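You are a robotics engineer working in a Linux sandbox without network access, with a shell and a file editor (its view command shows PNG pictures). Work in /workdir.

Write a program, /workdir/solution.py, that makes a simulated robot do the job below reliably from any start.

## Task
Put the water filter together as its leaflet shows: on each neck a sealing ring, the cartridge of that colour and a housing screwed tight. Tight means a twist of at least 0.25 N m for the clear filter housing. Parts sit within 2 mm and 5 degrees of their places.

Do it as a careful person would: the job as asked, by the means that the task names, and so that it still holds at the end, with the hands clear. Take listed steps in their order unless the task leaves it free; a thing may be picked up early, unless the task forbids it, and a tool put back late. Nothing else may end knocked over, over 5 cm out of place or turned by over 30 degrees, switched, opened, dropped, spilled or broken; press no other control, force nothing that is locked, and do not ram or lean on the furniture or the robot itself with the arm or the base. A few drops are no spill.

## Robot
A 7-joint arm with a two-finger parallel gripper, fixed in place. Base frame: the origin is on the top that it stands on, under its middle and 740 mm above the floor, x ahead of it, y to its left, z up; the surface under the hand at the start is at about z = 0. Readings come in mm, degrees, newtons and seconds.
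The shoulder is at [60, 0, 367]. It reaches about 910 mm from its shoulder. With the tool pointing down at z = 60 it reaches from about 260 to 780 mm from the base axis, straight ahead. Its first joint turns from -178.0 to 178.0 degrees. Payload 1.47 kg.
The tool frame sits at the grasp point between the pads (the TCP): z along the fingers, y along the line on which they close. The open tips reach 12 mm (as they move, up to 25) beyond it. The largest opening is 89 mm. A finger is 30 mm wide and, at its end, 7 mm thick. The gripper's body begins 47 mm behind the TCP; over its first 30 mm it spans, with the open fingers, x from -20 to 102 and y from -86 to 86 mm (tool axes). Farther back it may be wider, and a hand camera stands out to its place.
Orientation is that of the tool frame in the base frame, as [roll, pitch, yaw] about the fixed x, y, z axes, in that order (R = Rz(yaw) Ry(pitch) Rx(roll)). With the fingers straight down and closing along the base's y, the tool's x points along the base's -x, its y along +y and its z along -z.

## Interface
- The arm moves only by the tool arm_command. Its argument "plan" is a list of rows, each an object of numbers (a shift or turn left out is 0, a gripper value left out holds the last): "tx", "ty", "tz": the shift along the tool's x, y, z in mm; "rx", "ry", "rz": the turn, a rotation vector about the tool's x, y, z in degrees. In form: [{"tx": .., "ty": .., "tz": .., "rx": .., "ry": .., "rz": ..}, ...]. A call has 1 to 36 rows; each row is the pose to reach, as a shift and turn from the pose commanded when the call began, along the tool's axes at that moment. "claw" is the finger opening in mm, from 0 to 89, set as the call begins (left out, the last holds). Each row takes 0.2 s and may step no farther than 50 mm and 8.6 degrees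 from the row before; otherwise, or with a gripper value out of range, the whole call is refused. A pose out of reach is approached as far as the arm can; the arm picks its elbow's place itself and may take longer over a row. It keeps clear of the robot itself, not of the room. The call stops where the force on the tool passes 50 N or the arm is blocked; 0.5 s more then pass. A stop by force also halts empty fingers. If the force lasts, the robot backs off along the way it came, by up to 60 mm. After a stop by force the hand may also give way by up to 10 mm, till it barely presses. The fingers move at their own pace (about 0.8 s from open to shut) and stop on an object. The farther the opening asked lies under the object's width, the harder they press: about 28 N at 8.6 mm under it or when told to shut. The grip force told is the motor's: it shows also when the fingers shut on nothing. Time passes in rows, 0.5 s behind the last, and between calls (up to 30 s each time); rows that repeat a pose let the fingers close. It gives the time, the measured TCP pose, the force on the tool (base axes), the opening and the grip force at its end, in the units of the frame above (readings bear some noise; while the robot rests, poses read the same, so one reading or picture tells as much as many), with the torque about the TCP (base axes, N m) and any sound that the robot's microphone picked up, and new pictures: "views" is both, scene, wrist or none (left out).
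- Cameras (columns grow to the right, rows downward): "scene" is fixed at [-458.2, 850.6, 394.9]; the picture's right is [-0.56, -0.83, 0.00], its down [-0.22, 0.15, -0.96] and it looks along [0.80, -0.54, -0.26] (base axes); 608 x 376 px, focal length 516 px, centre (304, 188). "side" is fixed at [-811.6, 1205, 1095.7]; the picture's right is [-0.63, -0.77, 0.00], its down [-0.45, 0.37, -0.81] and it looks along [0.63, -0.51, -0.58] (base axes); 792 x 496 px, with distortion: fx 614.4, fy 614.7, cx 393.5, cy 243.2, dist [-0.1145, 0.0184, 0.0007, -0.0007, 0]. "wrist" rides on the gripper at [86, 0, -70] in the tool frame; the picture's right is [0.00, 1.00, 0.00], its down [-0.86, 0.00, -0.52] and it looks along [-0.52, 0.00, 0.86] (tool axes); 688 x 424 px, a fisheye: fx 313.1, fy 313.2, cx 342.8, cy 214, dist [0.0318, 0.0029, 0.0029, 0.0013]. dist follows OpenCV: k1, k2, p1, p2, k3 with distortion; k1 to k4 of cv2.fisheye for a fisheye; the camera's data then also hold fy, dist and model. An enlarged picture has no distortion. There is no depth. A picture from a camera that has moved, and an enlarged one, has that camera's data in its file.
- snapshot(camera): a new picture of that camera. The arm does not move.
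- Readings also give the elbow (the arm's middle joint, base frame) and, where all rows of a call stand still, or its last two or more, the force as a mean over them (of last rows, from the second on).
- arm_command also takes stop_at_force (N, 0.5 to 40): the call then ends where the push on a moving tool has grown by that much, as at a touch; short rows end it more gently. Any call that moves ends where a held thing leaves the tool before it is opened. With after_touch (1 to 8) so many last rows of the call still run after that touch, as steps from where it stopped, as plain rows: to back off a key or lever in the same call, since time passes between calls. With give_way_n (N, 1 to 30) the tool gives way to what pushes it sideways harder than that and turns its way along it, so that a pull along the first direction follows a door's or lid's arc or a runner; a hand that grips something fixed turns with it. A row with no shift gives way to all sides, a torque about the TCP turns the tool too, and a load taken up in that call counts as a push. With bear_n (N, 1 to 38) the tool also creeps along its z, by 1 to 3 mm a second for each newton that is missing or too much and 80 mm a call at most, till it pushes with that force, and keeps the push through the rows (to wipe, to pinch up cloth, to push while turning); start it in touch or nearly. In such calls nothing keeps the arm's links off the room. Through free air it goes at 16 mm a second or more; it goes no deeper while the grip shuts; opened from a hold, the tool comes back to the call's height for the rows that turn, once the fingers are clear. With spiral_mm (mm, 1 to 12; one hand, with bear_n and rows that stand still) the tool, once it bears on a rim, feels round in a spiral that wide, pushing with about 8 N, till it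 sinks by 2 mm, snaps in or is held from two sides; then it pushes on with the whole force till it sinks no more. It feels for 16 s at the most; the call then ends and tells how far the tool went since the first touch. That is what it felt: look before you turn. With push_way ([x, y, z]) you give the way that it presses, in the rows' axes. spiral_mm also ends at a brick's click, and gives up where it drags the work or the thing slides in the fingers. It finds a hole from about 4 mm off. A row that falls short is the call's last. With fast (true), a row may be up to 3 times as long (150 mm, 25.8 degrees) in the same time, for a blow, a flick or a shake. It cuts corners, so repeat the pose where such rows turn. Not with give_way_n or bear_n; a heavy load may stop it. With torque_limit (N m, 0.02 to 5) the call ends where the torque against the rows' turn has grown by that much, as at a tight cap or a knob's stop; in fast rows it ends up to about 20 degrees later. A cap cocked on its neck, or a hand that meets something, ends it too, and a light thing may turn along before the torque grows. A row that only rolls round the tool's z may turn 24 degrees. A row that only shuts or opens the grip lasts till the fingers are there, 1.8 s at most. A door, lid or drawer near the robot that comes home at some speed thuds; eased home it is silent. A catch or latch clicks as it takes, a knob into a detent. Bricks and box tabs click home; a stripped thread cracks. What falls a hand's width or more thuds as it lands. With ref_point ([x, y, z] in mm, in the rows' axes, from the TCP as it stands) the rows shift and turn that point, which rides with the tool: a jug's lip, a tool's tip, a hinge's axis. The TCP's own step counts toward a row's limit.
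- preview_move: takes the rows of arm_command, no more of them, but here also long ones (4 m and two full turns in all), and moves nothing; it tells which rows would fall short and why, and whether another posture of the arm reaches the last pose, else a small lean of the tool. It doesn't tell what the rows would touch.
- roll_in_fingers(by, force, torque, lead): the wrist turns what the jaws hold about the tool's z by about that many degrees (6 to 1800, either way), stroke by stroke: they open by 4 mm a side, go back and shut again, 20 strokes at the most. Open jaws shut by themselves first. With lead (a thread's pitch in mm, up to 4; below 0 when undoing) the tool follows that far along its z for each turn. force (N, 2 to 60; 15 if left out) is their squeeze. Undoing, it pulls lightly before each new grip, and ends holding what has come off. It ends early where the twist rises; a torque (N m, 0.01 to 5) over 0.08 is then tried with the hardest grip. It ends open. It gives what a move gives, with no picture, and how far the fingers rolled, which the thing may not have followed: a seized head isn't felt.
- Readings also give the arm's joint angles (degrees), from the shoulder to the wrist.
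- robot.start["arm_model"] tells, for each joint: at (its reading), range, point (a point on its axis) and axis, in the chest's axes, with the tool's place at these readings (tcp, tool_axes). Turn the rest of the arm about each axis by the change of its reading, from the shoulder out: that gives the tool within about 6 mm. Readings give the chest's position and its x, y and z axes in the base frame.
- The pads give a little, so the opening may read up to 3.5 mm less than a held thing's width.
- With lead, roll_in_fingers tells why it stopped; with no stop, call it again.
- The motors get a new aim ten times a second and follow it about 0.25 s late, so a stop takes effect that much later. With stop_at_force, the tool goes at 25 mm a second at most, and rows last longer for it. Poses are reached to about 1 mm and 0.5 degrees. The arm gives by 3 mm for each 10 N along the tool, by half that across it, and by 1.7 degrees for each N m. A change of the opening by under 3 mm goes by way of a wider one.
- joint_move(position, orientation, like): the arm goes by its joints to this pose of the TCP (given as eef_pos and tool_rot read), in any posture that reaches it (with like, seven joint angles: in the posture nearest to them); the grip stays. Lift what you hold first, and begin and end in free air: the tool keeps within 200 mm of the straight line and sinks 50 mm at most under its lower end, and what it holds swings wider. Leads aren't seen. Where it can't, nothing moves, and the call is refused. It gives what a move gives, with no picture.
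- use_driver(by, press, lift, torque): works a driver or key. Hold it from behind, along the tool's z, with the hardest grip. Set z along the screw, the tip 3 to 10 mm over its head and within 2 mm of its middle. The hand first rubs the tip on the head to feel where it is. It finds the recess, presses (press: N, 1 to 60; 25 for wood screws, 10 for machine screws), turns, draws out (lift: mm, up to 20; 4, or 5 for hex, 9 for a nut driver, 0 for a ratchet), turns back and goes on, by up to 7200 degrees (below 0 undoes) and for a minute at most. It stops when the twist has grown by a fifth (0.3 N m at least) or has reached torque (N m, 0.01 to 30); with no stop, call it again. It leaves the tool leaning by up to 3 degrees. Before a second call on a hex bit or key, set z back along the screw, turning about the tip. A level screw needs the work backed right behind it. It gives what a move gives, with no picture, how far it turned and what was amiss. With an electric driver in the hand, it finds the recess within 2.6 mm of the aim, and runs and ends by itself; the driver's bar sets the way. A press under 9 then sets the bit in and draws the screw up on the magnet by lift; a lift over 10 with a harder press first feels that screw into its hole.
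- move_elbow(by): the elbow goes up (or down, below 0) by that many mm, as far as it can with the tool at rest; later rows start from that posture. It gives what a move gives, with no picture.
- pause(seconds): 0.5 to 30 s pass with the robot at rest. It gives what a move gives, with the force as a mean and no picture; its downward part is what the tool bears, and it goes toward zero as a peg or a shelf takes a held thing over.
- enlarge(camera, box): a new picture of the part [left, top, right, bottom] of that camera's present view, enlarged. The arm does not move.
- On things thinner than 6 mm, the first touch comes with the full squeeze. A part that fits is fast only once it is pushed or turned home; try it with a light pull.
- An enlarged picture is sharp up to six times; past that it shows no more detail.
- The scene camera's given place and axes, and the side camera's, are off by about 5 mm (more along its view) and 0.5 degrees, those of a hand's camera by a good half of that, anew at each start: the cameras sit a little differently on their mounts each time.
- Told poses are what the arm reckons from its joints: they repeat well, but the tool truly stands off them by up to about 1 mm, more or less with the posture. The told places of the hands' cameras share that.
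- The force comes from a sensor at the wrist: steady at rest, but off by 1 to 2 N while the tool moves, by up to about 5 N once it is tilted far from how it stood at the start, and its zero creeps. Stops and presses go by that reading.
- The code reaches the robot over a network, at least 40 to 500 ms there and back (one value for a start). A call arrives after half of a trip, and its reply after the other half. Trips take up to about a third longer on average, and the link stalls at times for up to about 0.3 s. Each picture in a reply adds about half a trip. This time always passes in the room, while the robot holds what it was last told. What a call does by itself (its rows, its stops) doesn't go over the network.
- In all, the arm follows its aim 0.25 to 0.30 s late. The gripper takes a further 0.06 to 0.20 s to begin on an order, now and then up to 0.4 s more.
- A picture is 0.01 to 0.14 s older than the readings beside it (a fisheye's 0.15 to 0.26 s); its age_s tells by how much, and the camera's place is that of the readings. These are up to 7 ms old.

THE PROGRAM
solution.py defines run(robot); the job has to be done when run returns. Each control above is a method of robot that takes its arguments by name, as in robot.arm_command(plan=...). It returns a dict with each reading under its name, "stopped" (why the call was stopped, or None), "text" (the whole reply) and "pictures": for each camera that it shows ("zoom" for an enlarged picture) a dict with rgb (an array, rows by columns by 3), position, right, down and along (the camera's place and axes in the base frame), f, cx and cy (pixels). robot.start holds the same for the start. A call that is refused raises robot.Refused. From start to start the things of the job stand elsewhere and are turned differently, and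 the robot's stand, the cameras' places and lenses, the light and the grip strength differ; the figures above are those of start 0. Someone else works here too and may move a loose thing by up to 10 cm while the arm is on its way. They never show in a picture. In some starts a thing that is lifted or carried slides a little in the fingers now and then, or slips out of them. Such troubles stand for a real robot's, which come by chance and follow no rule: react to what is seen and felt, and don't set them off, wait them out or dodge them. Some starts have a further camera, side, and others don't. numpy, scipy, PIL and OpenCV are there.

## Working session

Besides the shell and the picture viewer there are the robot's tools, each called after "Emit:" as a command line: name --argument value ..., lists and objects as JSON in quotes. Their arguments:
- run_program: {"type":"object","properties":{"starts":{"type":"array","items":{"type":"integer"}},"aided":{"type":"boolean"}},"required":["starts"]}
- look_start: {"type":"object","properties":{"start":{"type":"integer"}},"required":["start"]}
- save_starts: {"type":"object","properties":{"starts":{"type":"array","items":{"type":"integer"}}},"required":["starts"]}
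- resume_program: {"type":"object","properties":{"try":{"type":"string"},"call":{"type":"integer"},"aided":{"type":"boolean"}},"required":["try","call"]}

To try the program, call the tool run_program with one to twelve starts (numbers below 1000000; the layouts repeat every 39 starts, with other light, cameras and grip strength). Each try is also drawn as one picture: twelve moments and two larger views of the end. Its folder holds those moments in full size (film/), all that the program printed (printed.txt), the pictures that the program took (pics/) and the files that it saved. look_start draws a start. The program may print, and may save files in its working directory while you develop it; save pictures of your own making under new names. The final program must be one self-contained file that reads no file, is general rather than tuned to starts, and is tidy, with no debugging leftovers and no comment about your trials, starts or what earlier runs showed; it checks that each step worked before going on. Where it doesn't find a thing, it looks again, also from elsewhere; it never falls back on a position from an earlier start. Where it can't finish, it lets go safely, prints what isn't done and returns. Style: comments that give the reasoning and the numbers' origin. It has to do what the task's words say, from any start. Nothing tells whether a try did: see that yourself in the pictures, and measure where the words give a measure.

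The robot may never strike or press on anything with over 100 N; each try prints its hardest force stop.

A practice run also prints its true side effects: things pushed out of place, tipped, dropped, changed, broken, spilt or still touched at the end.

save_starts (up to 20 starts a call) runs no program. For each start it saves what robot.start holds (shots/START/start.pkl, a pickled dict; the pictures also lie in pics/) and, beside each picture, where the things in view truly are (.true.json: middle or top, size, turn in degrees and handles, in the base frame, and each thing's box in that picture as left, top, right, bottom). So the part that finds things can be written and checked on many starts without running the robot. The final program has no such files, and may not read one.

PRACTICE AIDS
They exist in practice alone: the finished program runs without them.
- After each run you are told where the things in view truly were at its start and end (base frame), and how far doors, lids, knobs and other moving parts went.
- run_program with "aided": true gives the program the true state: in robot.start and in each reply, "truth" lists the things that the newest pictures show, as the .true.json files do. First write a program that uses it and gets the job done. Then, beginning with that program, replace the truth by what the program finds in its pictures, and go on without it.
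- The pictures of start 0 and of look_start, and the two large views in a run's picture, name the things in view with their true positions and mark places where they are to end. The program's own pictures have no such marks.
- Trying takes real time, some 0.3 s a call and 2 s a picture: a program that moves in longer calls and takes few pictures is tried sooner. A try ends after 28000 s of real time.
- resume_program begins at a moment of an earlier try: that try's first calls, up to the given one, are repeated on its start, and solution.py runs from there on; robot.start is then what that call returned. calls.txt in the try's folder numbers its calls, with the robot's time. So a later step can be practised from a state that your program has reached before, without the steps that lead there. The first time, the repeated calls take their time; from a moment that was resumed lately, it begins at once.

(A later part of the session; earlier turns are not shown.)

Emit:
run_program --starts '[29,6,32,26,16,21,28,38,2,0,31,4]' --aided true

```text
start 29: the program ran to its end; ended at 101 s after 71 calls; force stops 0; side effects: none; picture: runs/014_start29/film.png
truly, at the start (base frame, mm): red sealing ring middle [280.0, -184.0, 22.0], turned 0.0 degrees; white filter cartridge middle [-195.0, -416.0, 52.0], turned 133.0 degrees; red sealing ring middle [280.0, -279.0, 22.0], turned 0.0 degrees; black filter cartridge middle [82.0, -304.0, 52.0], turned 20.0 degrees; red sealing ring middle [280.0, -374.0, 22.0], turned 0.0 degrees; orange filter cartridge middle [-355.0, -336.0, 16.0], turned -91.0 degrees; clear filter housing middle [364.0, -85.0, 51.0], turned -134.0 degrees; clear filter housing middle [178.0, -380.0, 63.0], turned -147.0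 degrees; clear filter housing middle [372.0, -426.0, 63.0], turned -177.0 degrees; red napkin middle [580.0, -262.0, 15.0], its own corners [[618.0, -311.0, 1.0], [566.0, -365.0, 1.0], [481.0, -214.0, 6.0], [682.0, -180.0, 1.0]], 35% lying open
truly, at the end (base frame, mm): red sealing ring middle [280.0, -184.0, 22.0], turned 0.0 degrees; white filter cartridge middle [-195.0, -416.0, 52.0], turned 133.0 degrees; red sealing ring middle [280.0, -279.0, 22.0], turned 0.0 degrees; black filter cartridge middle [82.0, -304.0, 52.0], turned 20.0 degrees; red sealing ring middle [280.0, -374.0, 22.0], turned 0.0 degrees; orange filter cartridge middle [-355.0, -336.0, 16.0], turned -91.0 degrees; clear filter housing middle [364.0, -85.0, 51.0], turned -134.0 degrees; clear filter housing middle [178.0, -380.0, 63.0], turned -147.0 degrees; clear filter housing middle [372.0, -426.0, 63.0], turned -177.0 degrees; red napkin middle [580.0, -262.0, 15.0], its own corners [[618.0, -311.0, 1.0], [566.0, -365.0, 1.0], [481.0, -214.0, 6.0], [682.0, -180.0, 1.0]], 35% lying open; filter base middle [50.0, -213.0, 79.0], turned -180.0 degrees; green parts board middle [65.0, -279.0, 10.0], turned -180.0 degrees
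board [  62.92616766 -276.74367522    0.        ] 179.91547775560852 [ -99.8   58.   115.4  135.   -50.5   83.2 -139.7]
unfolded [ -2.2 -21.4   0.  129.4   0.   71.9   0.2] [427.6 -14.  379.8]
(-380, -130) True [ 403.6 -131.7  314.5] [-13.7 -33.9  -7.4 156.3  -7.   37.4   5.1] 2.8
(-380, 130) True [ 414.  -377.   314.2] [-24.1  -2.5 -22.5 128.9  -1.9  33.6   1.4] 2.3
(-130, 100) True [ 179.7 -337.5  314.7] [-46.8 -39.  -23.9 157.1 -23.5  41.   17.2] 2.0
(-130, -100) True [ 217.5 -210.   315.2] [-35.4 -49.7 -15.4 158.2 -13.3  65.9  11.8] 1.9
(120, -30) False [ 217.5 -210.   315.2] [-35.4 -49.7 -15.4 158.2 -13.3  65.9  11.8] 1.1
(150, 130) True [ -62.2 -372.6  314.7] [-50.1 -42.1 -49.7 147.3 -51.8  54.8  56.9] 3.5
(370, 100) True [-276.4 -347.9  315.4] [-46.5 -50.3 -73.9 130.1 -63.9  60.5  43.7] 2.2
(370, -100) False [-276.4 -347.9  315.4] [-46.5 -50.3 -73.9 130.1 -63.9  60.5  43.7] 0.6
base -110 True [ 118.9 -226.   174.1] [-28.5 -30.6 -41.2 166.  -40.   55.2 154.1]
base 0 True [  82.9 -248.   176.6] [-13.  -49.7 -74.8 155.1 -47.5  70.9  39. ]
base 110 True [  44.  -233.4  174.3] [-34.7 -86.2 -80.  161.9 -64.8  85.1 -73.5]
orange -50 True [-389.4 -334.9  136.2] [ -10.7  -66.4 -115.1   84.   -43.1   77.9   63.4]
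orange 50 True [-318.3 -342.3  135.9] [ -20.9  -58.6 -103.9  123.7  -90.2   67.5  -71.6]
white -50 True [-186.7 -415.7  176.6] [ -10.3  -53.9 -100.2  119.8  -61.1   65.4   86.1]
white 50 True [-195.4 -411.1  177. ] [-13.  -64.7 -94.4 118.9 -69.2  74.4  -1.5]
black -50 True [  87.8 -299.1  177.1] [-14.8 -51.7 -75.1 157.  -60.7  60.4  90.3]
black 50 True [  77.3 -300.6  177. ] [-12.2 -66.5 -77.7 155.7 -69.1  73.3   3.7]
housing -50 True [ 182.8 -374.4  188.5] [ 19.  -46.5 -88.  138.7 -56.8  60.1  86.9]
housing 50 True [ 172.2 -377.7  188.2] [ 18.8 -62.  -85.4 137.4 -67.   72.6   1.6]
housing -50 True [ 375.1 -419.1  188. ] [  65.3  -52.4 -105.1  110.3  -56.9   66.2   82. ]
housing 50 True [ 366.4 -424.8  188.2] [ 61.4 -63.6 -97.  109.6 -66.7  75.3  -5.1]
ring -50 True [ 279.7 -177.5  146.3] [ 30.8 -49.7 -80.7 160.7 -66.1  55.5  92.1]
ring 50 True [ 273.8 -185.1  147. ] [ 31.2 -62.8 -82.7 159.8 -73.1  66.9   4.1]
housing -50 True [361.2 -79.  176.1] [ 56.2 -45.  -75.7 155.4 -56.6  55.4  87.1]
housing 50 True [358.4 -88.8 176.2] [ 59.2 -61.7 -78.8 154.  -67.2  69.3   2.1]

start 6: the program ran to its end; ended at 126 s after 77 calls; force stops 0; side effects: none; picture: runs/014_start6/film.png
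truly, at the start (base frame, mm): red sealing ring middle [363.0, 103.0, 22.0], turned 45.0 degrees; white filter cartridge middle [81.0, -389.0, 52.0], turned 79.0 degrees; red sealing ring middle [431.0, 36.0, 22.0], turned 45.0 degrees; black filter cartridge middle [218.0, -478.0, 16.0], turned -133.0 degrees; red sealing ring middle [498.0, -31.0, 22.0], turned 45.0 degrees; orange filter cartridge middle [11.0, -368.0, 52.0], turned 18.0 degrees; clear filter housing middle [494.0, 127.0, 63.0], turned -129.0 degrees; clear filter housing middle [394.0, -103.0, 63.0], turned 10.0 degrees; clear filter housing middle [603.0, 26.0, 63.0], turned 4.0 degrees; filter leaflet middle [449.0, -350.0, 133.0], turned -136.0 degrees; green parts board middle [279.0, -116.0, 10.0], turned -135.0 degrees; filter base middle [222.0, -80.0, 79.0], turned -135.0 degrees
truly, at the end (base frame, mm): red sealing ring middle [363.0, 103.0, 22.0], turned 45.0 degrees; white filter cartridge middle [81.0, -389.0, 52.0], turned 79.0 degrees; red sealing ring middle [431.0, 36.0, 22.0], turned 45.0 degrees; black filter cartridge middle [218.0, -478.0, 16.0], turned -133.0 degrees; red sealing ring middle [498.0, -31.0, 22.0], turned 45.0 degrees; orange filter cartridge middle [11.0, -368.0, 52.0], turned 18.0 degrees; clear filter housing middle [494.0, 127.0, 63.0], turned -129.0 degrees; clear filter housing middle [394.0, -103.0, 63.0], turned 10.0 degrees; clear filter housing middle [603.0, 26.0, 63.0], turned 4.0 degrees; filter base middle [222.0, -80.0, 79.0], turned -135.0 degrees; green parts board middle [279.0, -116.0, 10.0], turned -135.0 degrees; red napkin middle [631.0, 260.0, 15.0], its own corners [[693.0, 253.0, 1.0], [694.0, 177.0, 1.0], [527.0, 224.0, 6.0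], [645.0, 390.0, 1.0]], 35% lying open
board [ 283.69158926 -111.02255557    0.        ] -135.13816226691756 [-22.3   5.4 -14.6 120.2   1.6  54.5 142.1]
unfolded [-22.    2.2 -14.7 115.6   0.6  62.2 142.9] [ 444.9 -285.6  320.6]
(370, -100) True [ -63.3 -339.2  314.6] [-44.5 -46.1 -55.1 141.  -40.8  69.5  33.9] 3.6
(370, 100) True [  89.1 -400.3  314.7] [-30.  -41.6 -52.  147.4 -47.4  48.7  34.9] 2.2
(150, 130) True [ 245.1 -273.5  314.9] [-17.9 -52.5 -36.  159.4 -40.3  52.1  30.4] 2.4
(120, -30) True [ 199.6 -207.8  314.7] [-18.  -60.4 -30.8 158.7 -29.3  74.3  27.6] 1.9
(-130, -100) True [344.2  60.2 314.8] [ 28.4 -41.9 -14.6 154.5 -11.5  61.9  10.4] 2.9
(-130, 100) True [404.1 -80.4 314.8] [ 10.2 -40.  -23.3 157.6 -24.1  41.8  18. ] 2.0
(-380, 130) True [602.6  60.6 315.1] [ 30.7   3.  -24.6 122.8   2.4  34.4  -1.8] 2.6
(-380, -130) True [424.7 226.6 315. ] [ 43.5 -19.9 -11.6 145.6  -7.   34.1   5.4] 2.4
base -110 True [285.5 -55.6 173.4] [-15.  -19.3   5.8 163.   -4.5  50.4 161.8]
base 0 True [304.3 -82.4 165. ] [ -7.9   1.5 -10.8 144.7   0.4  63.7  -0.3]
base 110 True [273.2 -92.5 173.3] [   0.3  -21.9  -30.5  162.9   -6.9   50.6 -153.2]
orange -50 True [  16.9 -363.8  177. ] [-72.   -4.1 -25.2 149.3  -2.5  34.6  47.6]
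orange 50 True [   6.9 -362.7  176.7] [-66.6  -4.3 -32.2 149.3  -3.7  34.4 -43.2]
white -50 True [  85.5 -383.8  176.3] [-62.   -0.6 -24.2 145.9  -0.3  34.6  46. ]
white 50 True [  75.7 -384.3  176.3] [-61.   -0.5 -26.7 145.8  -0.4  34.7 -45.5]
black -50 True [ 191.7 -454.7  135.5] [-53.9  16.7 -18.3 137.   57.7  17.4  96.8]
black 50 True [ 221.  -480.5  140.8] [-6.530e+01  2.550e+01 -5.700e+00  1.155e+02  1.000e-01  4.350e+01
 -2.890e+01]
housing -50 True [390.3 -96.1 188. ] [-38.6 -10.4  23.  153.2   7.   36.6  40.6]
housing 50 True [ 387.7 -107.   187.6] [-28.4  -9.6  10.7 153.2   2.9  36.3 -47.9]
housing -50 True [597.5  30.3 187.6] [-12.6  23.9  17.1 110.9  -9.2  46.6  51.7]
housing 50 True [598.7  20.6 188.1] [-25.9  26.3  30.7 110.5 -17.8  47.8 -33.3]
housing -50 True [487.9 130.3 187.9] [-10.5   9.2  27.5 132.3  -6.8  39.7  50.6]
housing 50 True [490.6 120.2 188. ] [-19.    9.8  34.8 132.4  -9.1  39.7 -38.8]
ring -50 True [356.  106.1 146.5] [-17.7  -9.3  40.1 160.4  12.8  27.2  36.6]
ring 50 True [360.   96.6 147.1] [ -6.6  -8.   26.  160.4   7.6  27.  -51.4]

start 32: the program ran to its end; ended at 108 s after 77 calls; force stops 0; side effects: none; picture: runs/014_start32/film.png
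truly, at the start (base frame, mm): red sealing ring middle [363.0, 103.0, 22.0], turned 45.0 degrees; white filter cartridge middle [270.0, -197.0, 52.0], turned -143.0 degrees; red sealing ring middle [431.0, 36.0, 22.0], turned 45.0 degrees; black filter cartridge middle [-165.0, -266.0, 16.0], turned -65.0 degrees; red sealing ring middle [498.0, -31.0, 22.0], turned 45.0 degrees; orange filter cartridge middle [3.0, -318.0, 52.0], turned 74.0 degrees; clear filter housing middle [406.0, -50.0, 63.0], turned -162.0 degrees; clear filter housing middle [332.0, -120.0, 63.0], turned 163.0 degrees; clear filter housing middle [552.0, 71.0, 63.0], turned -178.0 degrees; red napkin middle [631.0, 260.0, 15.0], its own corners [[693.0, 252.0, 1.0], [694.0, 177.0, 1.0], [527.0, 224.0, 6.0], [645.0, 390.0, 1.0]], 35% lying open
truly, at the end (base frame, mm): red sealing ring middle [363.0, 103.0, 22.0], turned 45.0 degrees; white filter cartridge middle [270.0, -197.0, 52.0], turned -143.0 degrees; red sealing ring middle [431.0, 36.0, 22.0], turned 45.0 degrees; black filter cartridge middle [-165.0, -266.0, 16.0], turned -65.0 degrees; red sealing ring middle [498.0, -31.0, 22.0], turned 45.0 degrees; orange filter cartridge middle [3.0, -318.0, 52.0], turned 74.0 degrees; clear filter housing middle [406.0, -50.0, 63.0], turned -162.0 degrees; clear filter housing middle [332.0, -120.0, 63.0], turned 163.0 degrees; clear filter housing middle [552.0, 71.0, 63.0], turned -178.0 degrees; filter base middle [222.0, -80.0, 79.0], turned -135.0 degrees; green parts board middle [279.0, -116.0, 10.0], turned -135.0 degrees; red napkin middle [631.0, 260.0, 15.0], its own corners [[693.0, 252.0, 1.0], [694.0, 177.0, 1.0], [527.0, 224.0, 6.0], [645.0, 390.0, 1.0]], 35% lying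 open
board [ 275.22558137 -114.98732772    0.        ] -135.181658648337 [ 3.480e+01 -2.200e+00  5.500e+00  1.256e+02  1.000e-01  5.660e+01
 -1.399e+02]
unfolded [  34.7   -4.1    5.5  122.7    0.3   61.4 -140. ] [399.6 288.2 320.2]
(-380, -130) True [416.9 222.9 314.3] [ 16.4 -22.   15.6 147.1  10.2  34.5  -7.4] 3.9
(-380, 130) True [594.2  55.  314.5] [  0.2   1.2   5.6 124.8   0.3  34.   -0.3] 2.3
(-130, 100) True [396.5 -83.9 314.5] [-11.3 -39.1  -2.8 159.6  -3.1  39.3   2.2] 2.3
(-130, -100) True [336.4  55.8 314.7] [  5.9 -43.    5.1 156.    3.8  61.9  -3.1] 2.3
(120, -30) True [ 188.9 -212.4  314.2] [-39.1 -54.  -16.7 160.  -15.2  68.5  13.8] 2.7
(150, 130) True [ 237.3 -276.3  315.1] [-39.1 -46.1 -18.4 161.7 -20.5  44.   15.1] 1.8
(370, 100) True [  80.  -404.   314.4] [-54.8 -29.  -31.9 149.3 -25.2  37.9  18.3] 2.1
(370, -100) True [ -33.  -270.3  314.4] [-101.6  -55.9   -2.7  167.   -12.6   50.7   28.7] 3.8
base -110 True [284.9 -55.6 173.5] [-71.6 -44.4  68.7 160.8  39.3  61.8 127.3]
base 0 True [304.5 -82.  164.9] [-72.3   2.5  53.8 144.8  -2.1  63.6   1.9]
base 110 True [273.3 -92.2 173. ] [ -54.6  -21.6   28.9  162.5   19.7   52.6 -174. ]
black -50 True [-198.6 -277.8  135.3] [-143.5   15.9    6.8  130.6    7.4   52.2   17.9]
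black 50 True [-131.5 -253.9  135.8] [-154.3   -6.8   21.8  165.8  -69.1    7.2  -83.9]
orange -50 True [   8.8 -313.5  176.8] [-131.3  -15.1   34.5  158.5   14.7   35.    35.3]
orange 50 True [  -1.4 -311.3  176.4] [-120.   -13.7   20.2  158.9    8.2   34.1  -51.7]
white -50 True [ 269.7 -189.2  176.5] [-90.5 -31.4  55.2 163.2  38.7  43.1  18.2]
white 50 True [ 262.6 -197.4  176.8] [-75.7 -24.   36.  164.6  22.9  37.6 -62.5]
housing -50 True [ 329.6 -113.   187.7] [-76.6 -35.1  59.4 160.4  41.7  47.7  15.2]
housing 50 True [ 324.8 -122.8  187.4] [-61.7 -25.7  41.1 162.2  25.8  40.7 -64.9]
housing -50 True [401.5 -44.4 187.5] [-77.1 -27.2  72.5 150.9  38.3  44.8  17.4]
housing 50 True [400.1 -54.1 187.3] [-61.6 -15.5  54.6 152.5  20.3  38.6 -60.9]
housing -50 True [546.4  75.5 187.6] [-38.7  23.5  49.7 121.3 -24.9  45.9  63.3]
housing 50 True [547.9  64.7 187.8] [-53.9  34.8  66.5 119.9 -41.1  52.5 -17. ]
ring -50 True [356.6 106.1 146.5] [-101.2   14.5  115.6  159.4  -26.7   29.6   65.1]
ring 50 True [360.3  96.2 146.4] [-89.4  27.4  99.4 157.1 -47.3  37.9 -12.2]

start 26: the program ran to its end; ended at 140 s after 78 calls; force stops 0; side effects: none; picture: runs/014_start26/film.png
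truly, at the start (base frame, mm): red sealing ring middle [363.0, 103.0, 22.0], turned 45.0 degrees; white filter cartridge middle [122.0, -307.0, 52.0], turned -170.0 degrees; red sealing ring middle [431.0, 36.0, 22.0], turned 45.0 degrees; black filter cartridge middle [221.0, -308.0, 52.0], turned 143.0 degrees; red sealing ring middle [498.0, -31.0, 22.0], turned 45.0 degrees; orange filter cartridge middle [28.0, -474.0, 16.0], turned -41.0 degrees; clear filter housing middle [320.0, 257.0, 25.0], turned 43.0 degrees; clear filter housing middle [472.0, 130.0, 63.0], turned -105.0 degrees; clear filter housing middle [364.0, -158.0, 63.0], turned 112.0 degrees; filter leaflet middle [482.0, -316.0, 133.0], turned -133.0 degrees; green parts board middle [279.0, -116.0, 10.0], turned -135.0 degrees; filter base middle [222.0, -80.0, 79.0], turned -135.0 degrees
truly, at the end (base frame, mm): red sealing ring middle [363.0, 103.0, 22.0], turned 45.0 degrees; white filter cartridge middle [122.0, -307.0, 52.0], turned -170.0 degrees; red sealing ring middle [431.0, 36.0, 22.0], turned 45.0 degrees; black filter cartridge middle [221.0, -308.0, 52.0], turned 143.0 degrees; red sealing ring middle [498.0, -31.0, 22.0], turned 45.0 degrees; orange filter cartridge middle [28.0, -474.0, 16.0], turned -41.0 degrees; clear filter housing middle [320.0, 257.0, 25.0], turned 43.0 degrees; clear filter housing middle [472.0, 130.0, 63.0], turned -105.0 degrees; clear filter housing middle [364.0, -158.0, 63.0], turned 112.0 degrees; red napkin middle [631.0, 260.0, 15.0], its own corners [[693.0, 252.0, 1.0], [694.0, 177.0, 1.0], [527.0, 224.0, 6.0], [645.0, 390.0, 1.0]], 35% lying open; filter base middle [222.0, -80.0, 79.0], turned -135.0 degrees; green parts board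 middle [279.0, -116.0, 10.0], turned -135.0 degrees
board [ 292.88569623 -115.26781267    0.        ] -134.10805320144132 [-95.7 -52.4  70.8 129.3  49.6  79.2 132.4]
unfolded [-8.300e+00 -1.430e+01  1.000e-01  1.231e+02  2.000e-01  7.120e+01
 -1.000e-01] [460.  -56.6 380. ]
(-380, -130) True [426.6 225.5 313.5] [ 13.3 -20.   18.3 145.4  10.7  34.2  -7.8] 3.1
(-380, 130) True [607.7  61.9 314.1] [ -2.1   3.8   8.6 121.8  -1.   34.4   0.7] 2.8
(-130, 100) True [413.3 -81.9 314.4] [-12.  -34.9  -1.  157.2  -1.1  37.6   0.9] 2.6
(-130, -100) True [350.4  55.3 315.1] [  3.7 -39.6   6.5 154.    4.7  60.5  -4. ] 2.7
(120, -30) True [ 210.  -213.9  315.3] [-37.7 -50.1 -14.7 158.5 -13.1  66.1  11.8] 3.2
(150, 130) True [ 256.6 -279.2  315.5] [-38.4 -41.9 -16.5 159.8 -17.8  41.9  13.3] 2.1
(370, 100) True [ 102.2 -408.8  316.2] [-54.3 -27.  -29.5 148.4 -22.2  36.8  16. ] 2.6
(370, -100) True [ -14.1 -275.2  314.9] [-99.5 -56.3  -0.9 167.3 -10.5  50.6  27.7] 3.8
base -110 True [285.  -56.5 173.8] [-72.6 -45.5  69.6 160.6  40.1  62.6 126.2]
base 0 True [304.  -82.6 165.1] [-74.5   2.4  55.8 144.9  -2.2  63.6   2.1]
base 110 True [272.9 -92.5 173.5] [ -55.4  -22.1   30.   162.6   19.9   52.7 -174.3]
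orange -50 True [   8.1 -504.7  137.5] [-103.4   35.2    4.9   99.     6.    64.2   21.3]
orange 50 True [  47.7 -445.   137.4] [-108.5   12.2   14.4  142.7  -59.9   14.7  -93.7]
white -50 True [ 126.4 -301.5  177.3] [-103.8  -16.8   28.6  160.6   13.9   34.7   35.8]
white 50 True [ 115.7 -303.4  177.7] [-93.1 -15.4  14.7 160.7   6.9  34.3 -51.1]
black -50 True [ 223.5 -301.6  177.2] [-94.3  -9.6  34.1 153.9   9.1  34.2  39.2]
black 50 True [ 213.7 -306.8  177.4] [-85.1  -8.8  22.5 154.1   6.1  33.9 -50.5]
housing -50 True [ 361.3 -151.2  187.8] [-77.1 -17.4  52.9 154.   22.3  38.7  29.3]
housing 50 True [ 357.1 -160.9  187.8] [-64.  -13.5  37.2 154.3  13.5  37.  -55.9]
housing -50 True [465.3 133.1 187.1] [-91.7 -14.6 110.1 136.1  20.9  40.7  30.1]
housing 50 True [468.2 123.  187.5] [-105.9   -9.1  122.9  136.5   11.7   39.2  -54.3]
ring -50 True [355.8 106.  145.9] [-112.8   10.6  129.1  159.9  -18.1   28.2   58.9]
ring 50 True [359.5  96.  146. ] [-99.   16.8 110.7 159.2 -32.2  30.8 -22.8]
housing -50 True [312.4 256.8 148.7] [-82.5  -0.3 128.1 151.3   0.2  28.7  45.8]
housing 50 True [320.  249.1 148.7] [-7.620e+01 -1.000e-01  1.201e+02  1.515e+02 -1.000e-01  2.840e+01
 -4.580e+01]

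start 16: the program ran to its end; ended at 97 s after 73 calls; force stops 0; side effects: none; picture: runs/014_start16/film.png
truly, at the start (base frame, mm): red sealing ring middle [293.0, 32.0, 22.0], turned 45.0 degrees; white filter cartridge middle [177.0, -392.0, 52.0], turned 165.0 degrees; red sealing ring middle [360.0, -35.0, 22.0], turned 45.0 degrees; black filter cartridge middle [215.0, -334.0, 52.0], turned -19.0 degrees; red sealing ring middle [427.0, -102.0, 22.0], turned 45.0 degrees; orange filter cartridge middle [283.0, -224.0, 52.0], turned 174.0 degrees; clear filter housing middle [359.0, 136.0, 63.0], turned -44.0 degrees; clear filter housing middle [212.0, 180.0, 26.0], turned 56.0 degrees; clear filter housing middle [537.0, -56.0, 63.0], turned 30.0 degrees; red napkin middle [560.0, 189.0, 15.0], its own corners [[622.0, 182.0, 1.0], [623.0, 106.0, 1.0], [456.0, 153.0, 6.0], [575.0, 319.0, 1.0]], 35% lying open
truly, at the end (base frame, mm): red sealing ring middle [293.0, 32.0, 22.0], turned 45.0 degrees; white filter cartridge middle [177.0, -392.0, 52.0], turned 165.0 degrees; red sealing ring middle [360.0, -35.0, 22.0], turned 45.0 degrees; black filter cartridge middle [215.0, -334.0, 52.0], turned -19.0 degrees; red sealing ring middle [427.0, -102.0, 22.0], turned 45.0 degrees; orange filter cartridge middle [283.0, -224.0, 52.0], turned 174.0 degrees; clear filter housing middle [385.0, 81.0, 63.0], turned -47.0 degrees; clear filter housing middle [212.0, 180.0, 26.0], turned 56.0 degrees; clear filter housing middle [537.0, -56.0, 63.0], turned 30.0 degrees; filter base middle [151.0, -150.0, 79.0], turned -135.0 degrees; red napkin middle [560.0, 189.0, 15.0], its own corners [[622.0, 182.0, 1.0], [623.0,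 106.0, 1.0], [456.0, 153.0, 6.0], [575.0, 319.0, 1.0]], 35% lying open; green parts board middle [208.0, -187.0, 10.0], turned -135.0 degrees
board [ 215.88749547 -194.95759064    0.        ] -133.71129128701222 [  12.6    3.2   14.4  118.9   -1.    58.  -152.5]
unfolded [  12.5    1.6   14.4  116.2   -0.5   62.2 -152.8] [484.9 214.3 320.5]
(-380, -130) True [346.9 149.8 314.4] [  1.6 -49.4  25.8 161.6  28.8  47.4 -21.8] 4.5
(-380, 130) True [530.1  -9.6 314.6] [-27.4 -12.5  25.9 138.1   9.8  33.5  -7.3] 2.4
(-130, 100) True [ 339.9 -149.9  314.2] [-38.5 -47.8  10.5 163.7  12.4  44.   -9.4] 2.1
(-130, -100) False [ 339.9 -149.9  314.2] [-38.5 -47.8  10.5 163.7  12.4  44.   -9.4] 0.0
(120, -30) True [ 118.8 -300.3  314.6] [-59.3 -38.6 -17.5 152.3 -13.1  60.4  11.4] 2.8
(150, 130) True [ 191.7 -353.4  314.6] [-53.8 -32.3 -15.9 154.4 -14.1  37.7  10.6] 2.3
(370, 100) True [  34.5 -488.6  314.8] [-60.8  -9.  -31.8 134.4  -8.   33.4   5.8] 1.7
(370, -100) True [ -95.  -353.6  314.1] [-92.6 -30.8 -21.  152.7 -18.2  37.5  13.4] 2.9
base -110 True [ 246.1 -137.5  159. ] [-96.9 -12.5  71.9 153.2  -0.2  58.4 155.6]
base 0 True [ 216.  -178.1  164.3] [-86.5  -2.2  37.8 148.8   1.3  63.1  -1.2]
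base 110 True [ 171.9 -202.5  159. ] [ -92.1   -4.    21.4  152.6   14.6   60.2 -167.9]
white -50 True [ 180.4 -385.8  176.9] [-87.9   2.7  15.1 141.8  -1.2  35.5  46.5]
white 50 True [ 170.8 -388.3  176.3] [-87.9   2.7  13.7 141.9  -0.9  35.5 -45.1]
black -50 True [ 217.8 -327.6  177. ] [-80.5  -4.5  16.5 150.1   1.9  34.1  44.5]
black 50 True [ 208.1 -331.7  176.6] [-73.4  -4.3   7.6 150.1   1.   34.1 -46.5]
orange -50 True [ 282.9 -216.8  176.9] [-66.8 -15.6  24.5 160.2  11.4  34.4  37.6]
orange 50 True [ 275.9 -224.1  176.4] [-54.9 -14.3   9.4 160.1   4.4  34.  -49.1]
housing -50 True [532.9 -50.2 186.9] [-37.4  15.2  32.1 125.7 -12.1  42.2  54.5]
housing 50 True [531.8 -60.2 187.9] [-51.7  18.2  45.5 125.4 -19.   43.4 -31.9]
ring -50 True [287.6  36.4 146.5] [-18.9 -30.   39.  174.9  34.3  34.2  23.9]
ring 50 True [288.8  26.5 146.7] [ -5.1 -26.8  17.  176.3  14.9  30.3 -55.8]
housing -50 True [352.3 138.7 187.3] [-17.9 -18.7  46.1 156.5  21.5  38.7  30.1]
housing 50 True [357.1 129.4 187.3] [ -4.5 -15.4  29.8 157.1  12.7  36.9 -55.4]
housing -50 True [205.4 179.2 150.4] [ 22.4 -31.3  39.3 174.5  34.2  36.   23.8]
housing 50 True [212.8 172.9 150. ] [ 35.9 -27.7  18.1 175.9  15.6  31.8 -56.4]

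start 21: the program ran to its end; ended at 110 s after 73 calls; force stops 0; side effects: none; picture: runs/014_start21/film.png
truly, at the start (base frame, mm): red sealing ring middle [230.0, -184.0, 22.0], turned 0.0 degrees; white filter cartridge middle [-249.0, -424.0, 52.0], turned 67.0 degrees; red sealing ring middle [230.0, -279.0, 22.0], turned 0.0 degrees; black filter cartridge middle [-259.0, -304.0, 52.0], turned 171.0 degrees; red sealing ring middle [230.0, -374.0, 22.0], turned 0.0 degrees; orange filter cartridge middle [-170.0, -300.0, 52.0], turned -136.0 degrees; clear filter housing middle [298.0, -89.0, 51.0], turned -169.0 degrees; clear filter housing middle [326.0, -472.0, 51.0], turned 33.0 degrees; clear filter housing middle [97.0, -343.0, 63.0], turned 125.0 degrees; filter leaflet middle [3.0, -558.0, 133.0], turned -178.0 degrees; green parts board middle [15.0, -279.0, 10.0], turned -180.0 degrees; filter base middle [0.0, -213.0, 79.0], turned -180.0 degrees
truly, at the end (base frame, mm): red sealing ring middle [230.0, -184.0, 22.0], turned 0.0 degrees; white filter cartridge middle [-249.0, -424.0, 52.0], turned 67.0 degrees; red sealing ring middle [230.0, -279.0, 22.0], turned 0.0 degrees; black filter cartridge middle [-259.0, -304.0, 52.0], turned 171.0 degrees; red sealing ring middle [230.0, -374.0, 22.0], turned 0.0 degrees; orange filter cartridge middle [-170.0, -300.0, 52.0], turned -136.0 degrees; clear filter housing middle [298.0, -89.0, 51.0], turned -169.0 degrees; clear filter housing middle [326.0, -472.0, 51.0], turned 33.0 degrees; clear filter housing middle [97.0, -343.0, 63.0], turned 125.0 degrees; red napkin middle [530.0, -262.0, 15.0], its own corners [[568.0, -311.0, 1.0], [516.0, -365.0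, 1.0], [431.0, -214.0, 6.0], [632.0, -180.0, 1.0]], 35% lying open; filter base middle [0.0, -213.0, 79.0], turned -180.0 degrees; green parts board middle [15.0, -279.0, 10.0], turned -180.0 degrees
board [  18.87670813 -277.99806947    0.        ] 179.9974782129879 [-85.5 -19.2   5.4 130.    1.8  69.1  98.9]
unfolded [-85.5 -19.2   5.4 130.    1.8  69.1  98.9] [ 129.5 -371.1  364.5]
(-380, -130) True [ 360.  -131.2  315.1] [-29.2 -44.6   5.7 162.4   6.4  42.1  -4.5] 5.6
(-380, 130) True [ 371.9 -375.9  314.6] [-45.9  -7.8  -4.4 134.8  -0.9  33.    0.5] 2.8
(-130, 100) True [ 139.1 -336.2  314.6] [-55.9 -41.7 -21.1 159.  -21.7  42.2  16.2] 3.7
(-130, -100) True [ 182.3 -200.2  315. ] [-38.4 -58.4 -18.4 161.3 -15.   71.2 -11.1] 2.9
(120, -30) False [ 182.3 -200.2  315. ] [-38.4 -58.4 -18.4 161.3 -15.   71.2 -11.1] 0.7
(150, 130) True [-148.6 -444.8  315.2] [-46.2   3.7 -70.  118.7   4.1  55.2  -3.1] 4.8
(370, 100) True [-319.7 -348.4  314. ] [-60.5 -11.  -75.5 128.8 -18.4  35.1  13. ] 2.6
(370, -100) True [-311.6 -160.6  315.1] [-120.7  -30.1  -35.3  149.   -28.    38.7   20.8] 2.9
base -110 True [  66.1 -233.5  173.4] [-1.032e+02 -2.710e+01  2.770e+01  1.683e+02 -1.000e-01  4.450e+01
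  1.239e+02]
base 0 True [  26.6 -247.1  176.7] [-89.1 -15.3  -9.  158.5  -2.9  51.8   2.5]
base 110 True [  -8.  -224.4  173.7] [ -90.7  -27.5  -29.7  168.3   -0.9   44.5 -123.1]
black -50 True [-251.9 -303.5  176.8] [-115.9    8.3  -19.8  135.     4.7   37.5   42.1]
black 50 True [-258.1 -296.8  176.5] [-126.3    7.9  -10.6  135.2    2.2   37.2  -47.2]
orange -50 True [-161.9 -299.2  177. ] [-114.8   -2.8  -11.8  148.3   -1.1   34.4   46.7]
orange 50 True [-170.3 -292.7  176.8] [-109.3   -2.8  -19.   148.3   -1.7   34.2  -44.4]
white -50 True [-241.4 -422.3  176.8] [-103.5   22.6  -23.2  116.    12.9   43.8   36.6]
white 50 True [-250.3 -417.3  176.4] [-118.3   21.2   -8.7  116.1    4.6   42.9  -48.7]
housing -50 True [ 102.1 -336.9  188.1] [-91.6 -10.7   9.1 154.2   2.6  36.3  44.2]
housing 50 True [  91.4 -338.5  188. ] [-80.1 -10.5  -4.7 154.1  -1.6  36.3 -44.5]
housing -50 True [ 328.6 -465.6  176.6] [-63.6  24.    3.9 111.6  -2.1  44.6  47. ]
housing 50 True [ 319.2 -470.3  176.4] [-78.6  25.1  18.9 111.5 -11.5  45.3 -37.4]
ring -50 True [ 230.7 -176.7  147.1] [-64.8 -23.4  24.7 173.1  19.9  29.7  32.9]
ring 50 True [ 223.2 -183.6  147. ] [-52.4 -22.    5.4 173.5   4.   28.6 -48.7]
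housing -50 True [295.6 -81.8 176.3] [-45.2 -32.6  32.7 170.8  26.4  40.5  28. ]
housing 50 True [291.6 -92.2 175.9] [-30.9 -29.4  11.7 171.7   9.4  37.4 -52.7]

start 28: the program ran to its end; ended at 93 s after 77 calls; force stops 0; side effects: none; picture: runs/014_start28/film.png
truly, at the start (base frame, mm): red sealing ring middle [530.0, -184.0, 22.0], turned 0.0 degrees; white filter cartridge middle [-34.0, -343.0, 52.0], turned -14.0 degrees; red sealing ring middle [530.0, -279.0, 22.0], turned 0.0 degrees; black filter cartridge middle [103.0, -314.0, 52.0], turned -17.0 degrees; red sealing ring middle [530.0, -374.0, 22.0], turned 0.0 degrees; orange filter cartridge middle [1.0, -240.0, 52.0], turned -175.0 degrees; clear filter housing middle [664.0, -91.0, 51.0], turned 3.0 degrees; clear filter housing middle [768.0, -473.0, 25.0], turned -117.0 degrees; clear filter housing middle [618.0, -426.0, 63.0], turned -25.0 degrees; filter base middle [300.0, -213.0, 79.0], turned -180.0 degrees; green parts board middle [315.0, -279.0, 10.0], turned -180.0 degrees
truly, at the end (base frame, mm): red sealing ring middle [530.0, -184.0, 22.0], turned 0.0 degrees; white filter cartridge middle [-34.0, -343.0, 52.0], turned -14.0 degrees; red sealing ring middle [530.0, -279.0, 22.0], turned 0.0 degrees; black filter cartridge middle [103.0, -314.0, 52.0], turned -17.0 degrees; red sealing ring middle [530.0, -374.0, 22.0], turned 0.0 degrees; orange filter cartridge middle [1.0, -240.0, 52.0], turned -175.0 degrees; clear filter housing middle [664.0, -91.0, 51.0], turned 3.0 degrees; clear filter housing middle [768.0, -473.0, 25.0], turned -117.0 degrees; clear filter housing middle [618.0, -426.0, 63.0], turned -25.0 degrees; red napkin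 middle [830.0, -262.0, 15.0], its own corners [[868.0, -311.0, 1.0], [816.0, -365.0, 1.0], [731.0, -214.0, 6.0], [932.0, -180.0, 1.0]], 35% lying open; filter base middle [300.0, -213.0, 79.0], turned -180.0 degrees; green parts board middle [315.0, -279.0, 10.0], turned -180.0 degrees
board [ 318.59678978 -282.06579039    0.        ] -179.9908628470229 [-94.4 -51.   64.7 123.   44.7  86.4 135. ]
unfolded [-7.700e+00 -1.420e+01  5.000e-01  1.231e+02  1.000e-01  7.130e+01
 -1.000e-01] [460.1 -49.9 379.4]
(-380, -130) True [ 657.7 -142.4  315.7] [-11.1  14.9  -2.5 107.1   1.1  37.8  -0.7] 1.8
(-380, 130) True [ 663.8 -388.7  315.8] [-26.3  36.2  -9.3  75.4   7.6  48.6  -4.1] 2.1
(-130, 100) True [ 418.5 -352.2  315.5] [-27.   -5.5 -17.3 132.   -2.9  33.1   2.3] 2.2
(-130, -100) True [ 410.5 -163.9  314.9] [-18.5 -29.4  -6.7 153.4  -5.6  35.5   4.2] 1.8
(120, -30) True [ 218.2 -287.1  314.5] [-40.5 -33.4 -18.9 149.  -12.2  58.4  10.2] 2.7
(150, 130) True [ 158.3 -371.1  314.2] [-51.  -32.1 -24.2 152.9 -20.9  38.3  15.6] 1.7
(370, 100) True [ -38.5 -340.9  313.5] [-97.6 -37.   -8.8 158.1  -8.5  38.9   6.6] 2.8
(370, -100) True [ -71.7 -216.2  313.2] [-108.6  -51.3  -11.1  159.7   -9.8   66.4    8.9] 1.9
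base -110 True [ 335.5 -215.   179.5] [-86.7 -11.1  50.3 152.5  15.2  35.4  94.5]
base 0 True [ 327.1 -215.6  179.4] [-70.9 -10.1  33.2 154.   10.   34.4  -7.4]
base 110 True [ 328.9 -223.6  179.2] [ -60.    -7.7   20.8  152.6    5.    34.6 -109.5]
white -50 True [ -26.5 -339.5  175.7] [-112.8   -6.4    8.5  152.5    2.5   34.    43.7]
white 50 True [ -35.8 -336.3  175.6] [-109.5   -6.4    3.6  152.6    1.1   34.   -46.5]
orange -50 True [   8.2 -236.5  175.9] [-117.4  -32.4   19.4  172.9   16.8   39.    34.8]
orange 50 True [  -1.8 -233.9  175.8] [-103.2  -30.8   -2.2  172.9   -1.5   38.   -45.1]
black -50 True [ 108.7 -308.4  176.1] [-104.7  -15.3   25.6  159.9   11.9   34.2   37.2]
black 50 True [  98.8 -309.5  176.3] [-92.2 -14.   10.  159.8   4.6  34.2 -48.9]
housing -50 True [ 618.8 -418.5  189.5] [-45.2  57.7  16.9  53.9 -15.2  70.1  51.4]
housing 50 True [ 612.  -426.7  188.7] [-52.5  60.1  30.8  53.6 -27.6  72.1 -34.6]
housing -50 True [ 739.2 -411.3  131.3] [-30.9  67.6   5.7  52.9 -35.7  38.8  58. ]
housing 50 True [ 700.7 -469.   131.2] [-59.5  74.6  41.3  53.6 -28.2  36.9 -30.5]
ring -50 True [ 528.4 -177.1  147.4] [-51.7  25.2  31.7 120.8 -20.7  39.2  60. ]
ring 50 True [ 524.9 -187.5  147.5] [-68.1  31.5  48.1 119.8 -34.5  43.1 -21.7]
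housing -50 True [661.2 -85.1 177. ] [-32.4  40.   30.7  91.6 -23.6  54.8  59.7]
housing 50 True [659.5 -96.  177.2] [-44.7  46.4  46.8  90.6 -37.6  59.5 -23.6]

start 38: the program ran to its end; ended at 96 s after 77 calls; force stops 0; side effects: none; picture: runs/014_start38/film.png
truly, at the start (base frame, mm): red sealing ring middle [530.0, -184.0, 22.0], turned 0.0 degrees; white filter cartridge middle [-82.0, -167.0, 40.0], turned 115.0 degrees; red sealing ring middle [530.0, -279.0, 22.0], turned 0.0 degrees; black filter cartridge middle [56.0, -424.0, 52.0], turned -63.0 degrees; red sealing ring middle [530.0, -374.0, 22.0], turned 0.0 degrees; orange filter cartridge middle [358.0, -411.0, 52.0], turned 35.0 degrees; clear filter housing middle [573.0, -94.0, 51.0], turned -175.0 degrees; clear filter housing middle [643.0, -457.0, 51.0], turned -89.0 degrees; clear filter housing middle [631.0, -308.0, 63.0], turned 21.0 degrees; filter base middle [300.0, -213.0, 79.0], turned -180.0 degrees; green parts board middle [315.0, -279.0, 10.0], turned -180.0 degrees
truly, at the end (base frame, mm): red sealing ring middle [530.0, -184.0, 22.0], turned 0.0 degrees; white filter cartridge middle [-82.0, -167.0, 40.0], turned 115.0 degrees; red sealing ring middle [530.0, -279.0, 22.0], turned 0.0 degrees; black filter cartridge middle [56.0, -424.0, 52.0], turned -63.0 degrees; red sealing ring middle [530.0, -374.0, 22.0], turned 0.0 degrees; orange filter cartridge middle [358.0, -411.0, 52.0], turned 35.0 degrees; clear filter housing middle [573.0, -94.0, 51.0], turned -175.0 degrees; clear filter housing middle [643.0, -457.0, 51.0], turned -89.0 degrees; clear filter housing middle [631.0, -308.0, 63.0], turned 21.0 degrees; filter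 base middle [300.0, -213.0, 79.0], turned -180.0 degrees; red napkin middle [830.0, -262.0, 15.0], its own corners [[868.0, -311.0, 1.0], [816.0, -365.0, 1.0], [731.0, -214.0, 6.0], [932.0, -180.0, 1.0]], 35% lying open; green parts board middle [315.0, -279.0, 10.0], turned -180.0 degrees
board [ 320.856094   -282.69378614    0.        ] -179.78738681722788 [-102.6  -54.2   70.3  128.3   50.5   81.5  125.7]
unfolded [-1.410e+01 -1.390e+01  3.000e-01  1.227e+02 -1.000e-01  7.140e+01
  0.000e+00] [453.2 -96.5 379.8]
(-380, -130) True [ 658.5 -142.1  315.6] [-1.350e+01  1.510e+01  2.000e-01  1.069e+02  1.000e-01  3.780e+01
  0.000e+00] 2.7
(-380, 130) True [ 665.  -388.6  314.7] [-27.8  36.3  -7.1  75.3   5.9  48.5  -3.1] 2.3
(-130, 100) True [ 420.1 -351.7  313.9] [-29.7  -5.  -14.6 131.7  -1.7  33.3   1.1] 2.1
(-130, -100) True [ 411.2 -164.5  313.9] [-20.5 -28.9  -4.8 153.2  -3.5  35.4   2.6] 2.5
(120, -30) True [ 219.8 -287.4  313.3] [-42.4 -32.7 -17.  149.  -10.7  58.    9.3] 2.9
(150, 130) True [ 159.9 -371.5  313.2] [-52.6 -31.3 -22.5 152.8 -18.9  37.9  14. ] 1.9
(370, 100) True [ -37.9 -341.6  311.6] [-97.5 -36.7  -8.8 158.3  -8.5  38.4   6.1] 2.7
(370, -100) True [ -70.4 -217.6  312.5] [-108.3  -51.   -11.   159.7   -9.7   66.2    8.8] 1.6
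base -110 True [ 335.  -214.9  178.9] [-87.  -11.2  50.6 152.5  15.5  35.5  94.3]
base 0 True [ 326.3 -214.7  179. ] [-72.  -10.   34.3 153.8  10.   35.1  -7.2]
base 110 True [ 328.  -223.4  178.8] [ -62.9   -7.9   23.6  152.9    6.1   34.4 -110.4]
white -50 True [-107.  -167.8  160.5] [-145.   -16.9    4.3  164.    13.5   46.3   24. ]
white 50 True [ -79.6 -191.   160.5] [-129.9  -17.3   10.7  164.3   -7.2   45.6  -28.9]
black -50 True [  61.5 -417.7  174.6] [-113.7    5.8   23.7  138.8   -3.6   36.2   48.6]
black 50 True [  51.  -417.4  174. ] [-122.8    6.2   31.3  138.9   -5.2   36.   -41.8]
orange -50 True [ 359.1 -402.8  175.5] [-87.1  22.   34.9 120.2 -18.   42.7  58.3]
orange 50 True [ 351.  -408.8  176. ] [-103.8   28.7   52.2  119.1  -31.2   46.7  -23.6]
housing -50 True [ 638.5 -417.9  169.9] [-47.4  54.6  23.8  67.6 -37.4  55.3  68.9]
housing 50 True [ 603.8 -461.1  170. ] [-72.3  63.7  50.3  67.7 -38.5  55.7 -33.6]
housing -50 True [ 628.8 -300.9  188. ] [-52.1  47.6  35.1  78.8 -28.6  62.3  60.6]
housing 50 True [ 624.2 -310.   188. ] [-61.   53.7  49.3  77.5 -41.2  67.2 -24.1]
ring -50 True [ 527.9 -177.5  147.5] [-61.1  28.2  41.6 120.6 -28.6  40.8  65.7]
ring 50 True [ 523.6 -187.   146.9] [-76.6  38.   57.9 119.  -44.2  47.7 -15.4]
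housing -50 True [569.3 -88.  176.3] [-53.6  29.   46.9 116.  -28.6  46.7  65.3]
housing 50 True [567.6 -97.6 176.6] [-66.5  38.7  61.7 114.5 -43.   53.2 -16.4]

start 2: the program ran to its end; ended at 114 s after 78 calls; force stops 0; side effects: none; picture: runs/014_start2/film.png
truly, at the start (base frame, mm): red sealing ring middle [328.0, 68.0, 22.0], turned 45.0 degrees; white filter cartridge middle [247.0, -264.0, 52.0], turned 120.0 degrees; red sealing ring middle [395.0, 1.0, 22.0], turned 45.0 degrees; black filter cartridge middle [206.0, -383.0, 52.0], turned 47.0 degrees; red sealing ring middle [462.0, -67.0, 22.0], turned 45.0 degrees; orange filter cartridge middle [-137.0, -294.0, 40.0], turned -21.0 degrees; clear filter housing middle [335.0, -108.0, 63.0], turned -128.0 degrees; clear filter housing middle [350.0, 162.0, 63.0], turned -162.0 degrees; clear filter housing middle [552.0, -27.0, 63.0], turned 180.0 degrees; filter leaflet middle [422.0, -374.0, 133.0], turned -135.0 degrees; green parts board middle [243.0, -151.0, 10.0], turned -135.0 degrees; filter base middle [186.0, -115.0, 79.0], turned -135.0 degrees
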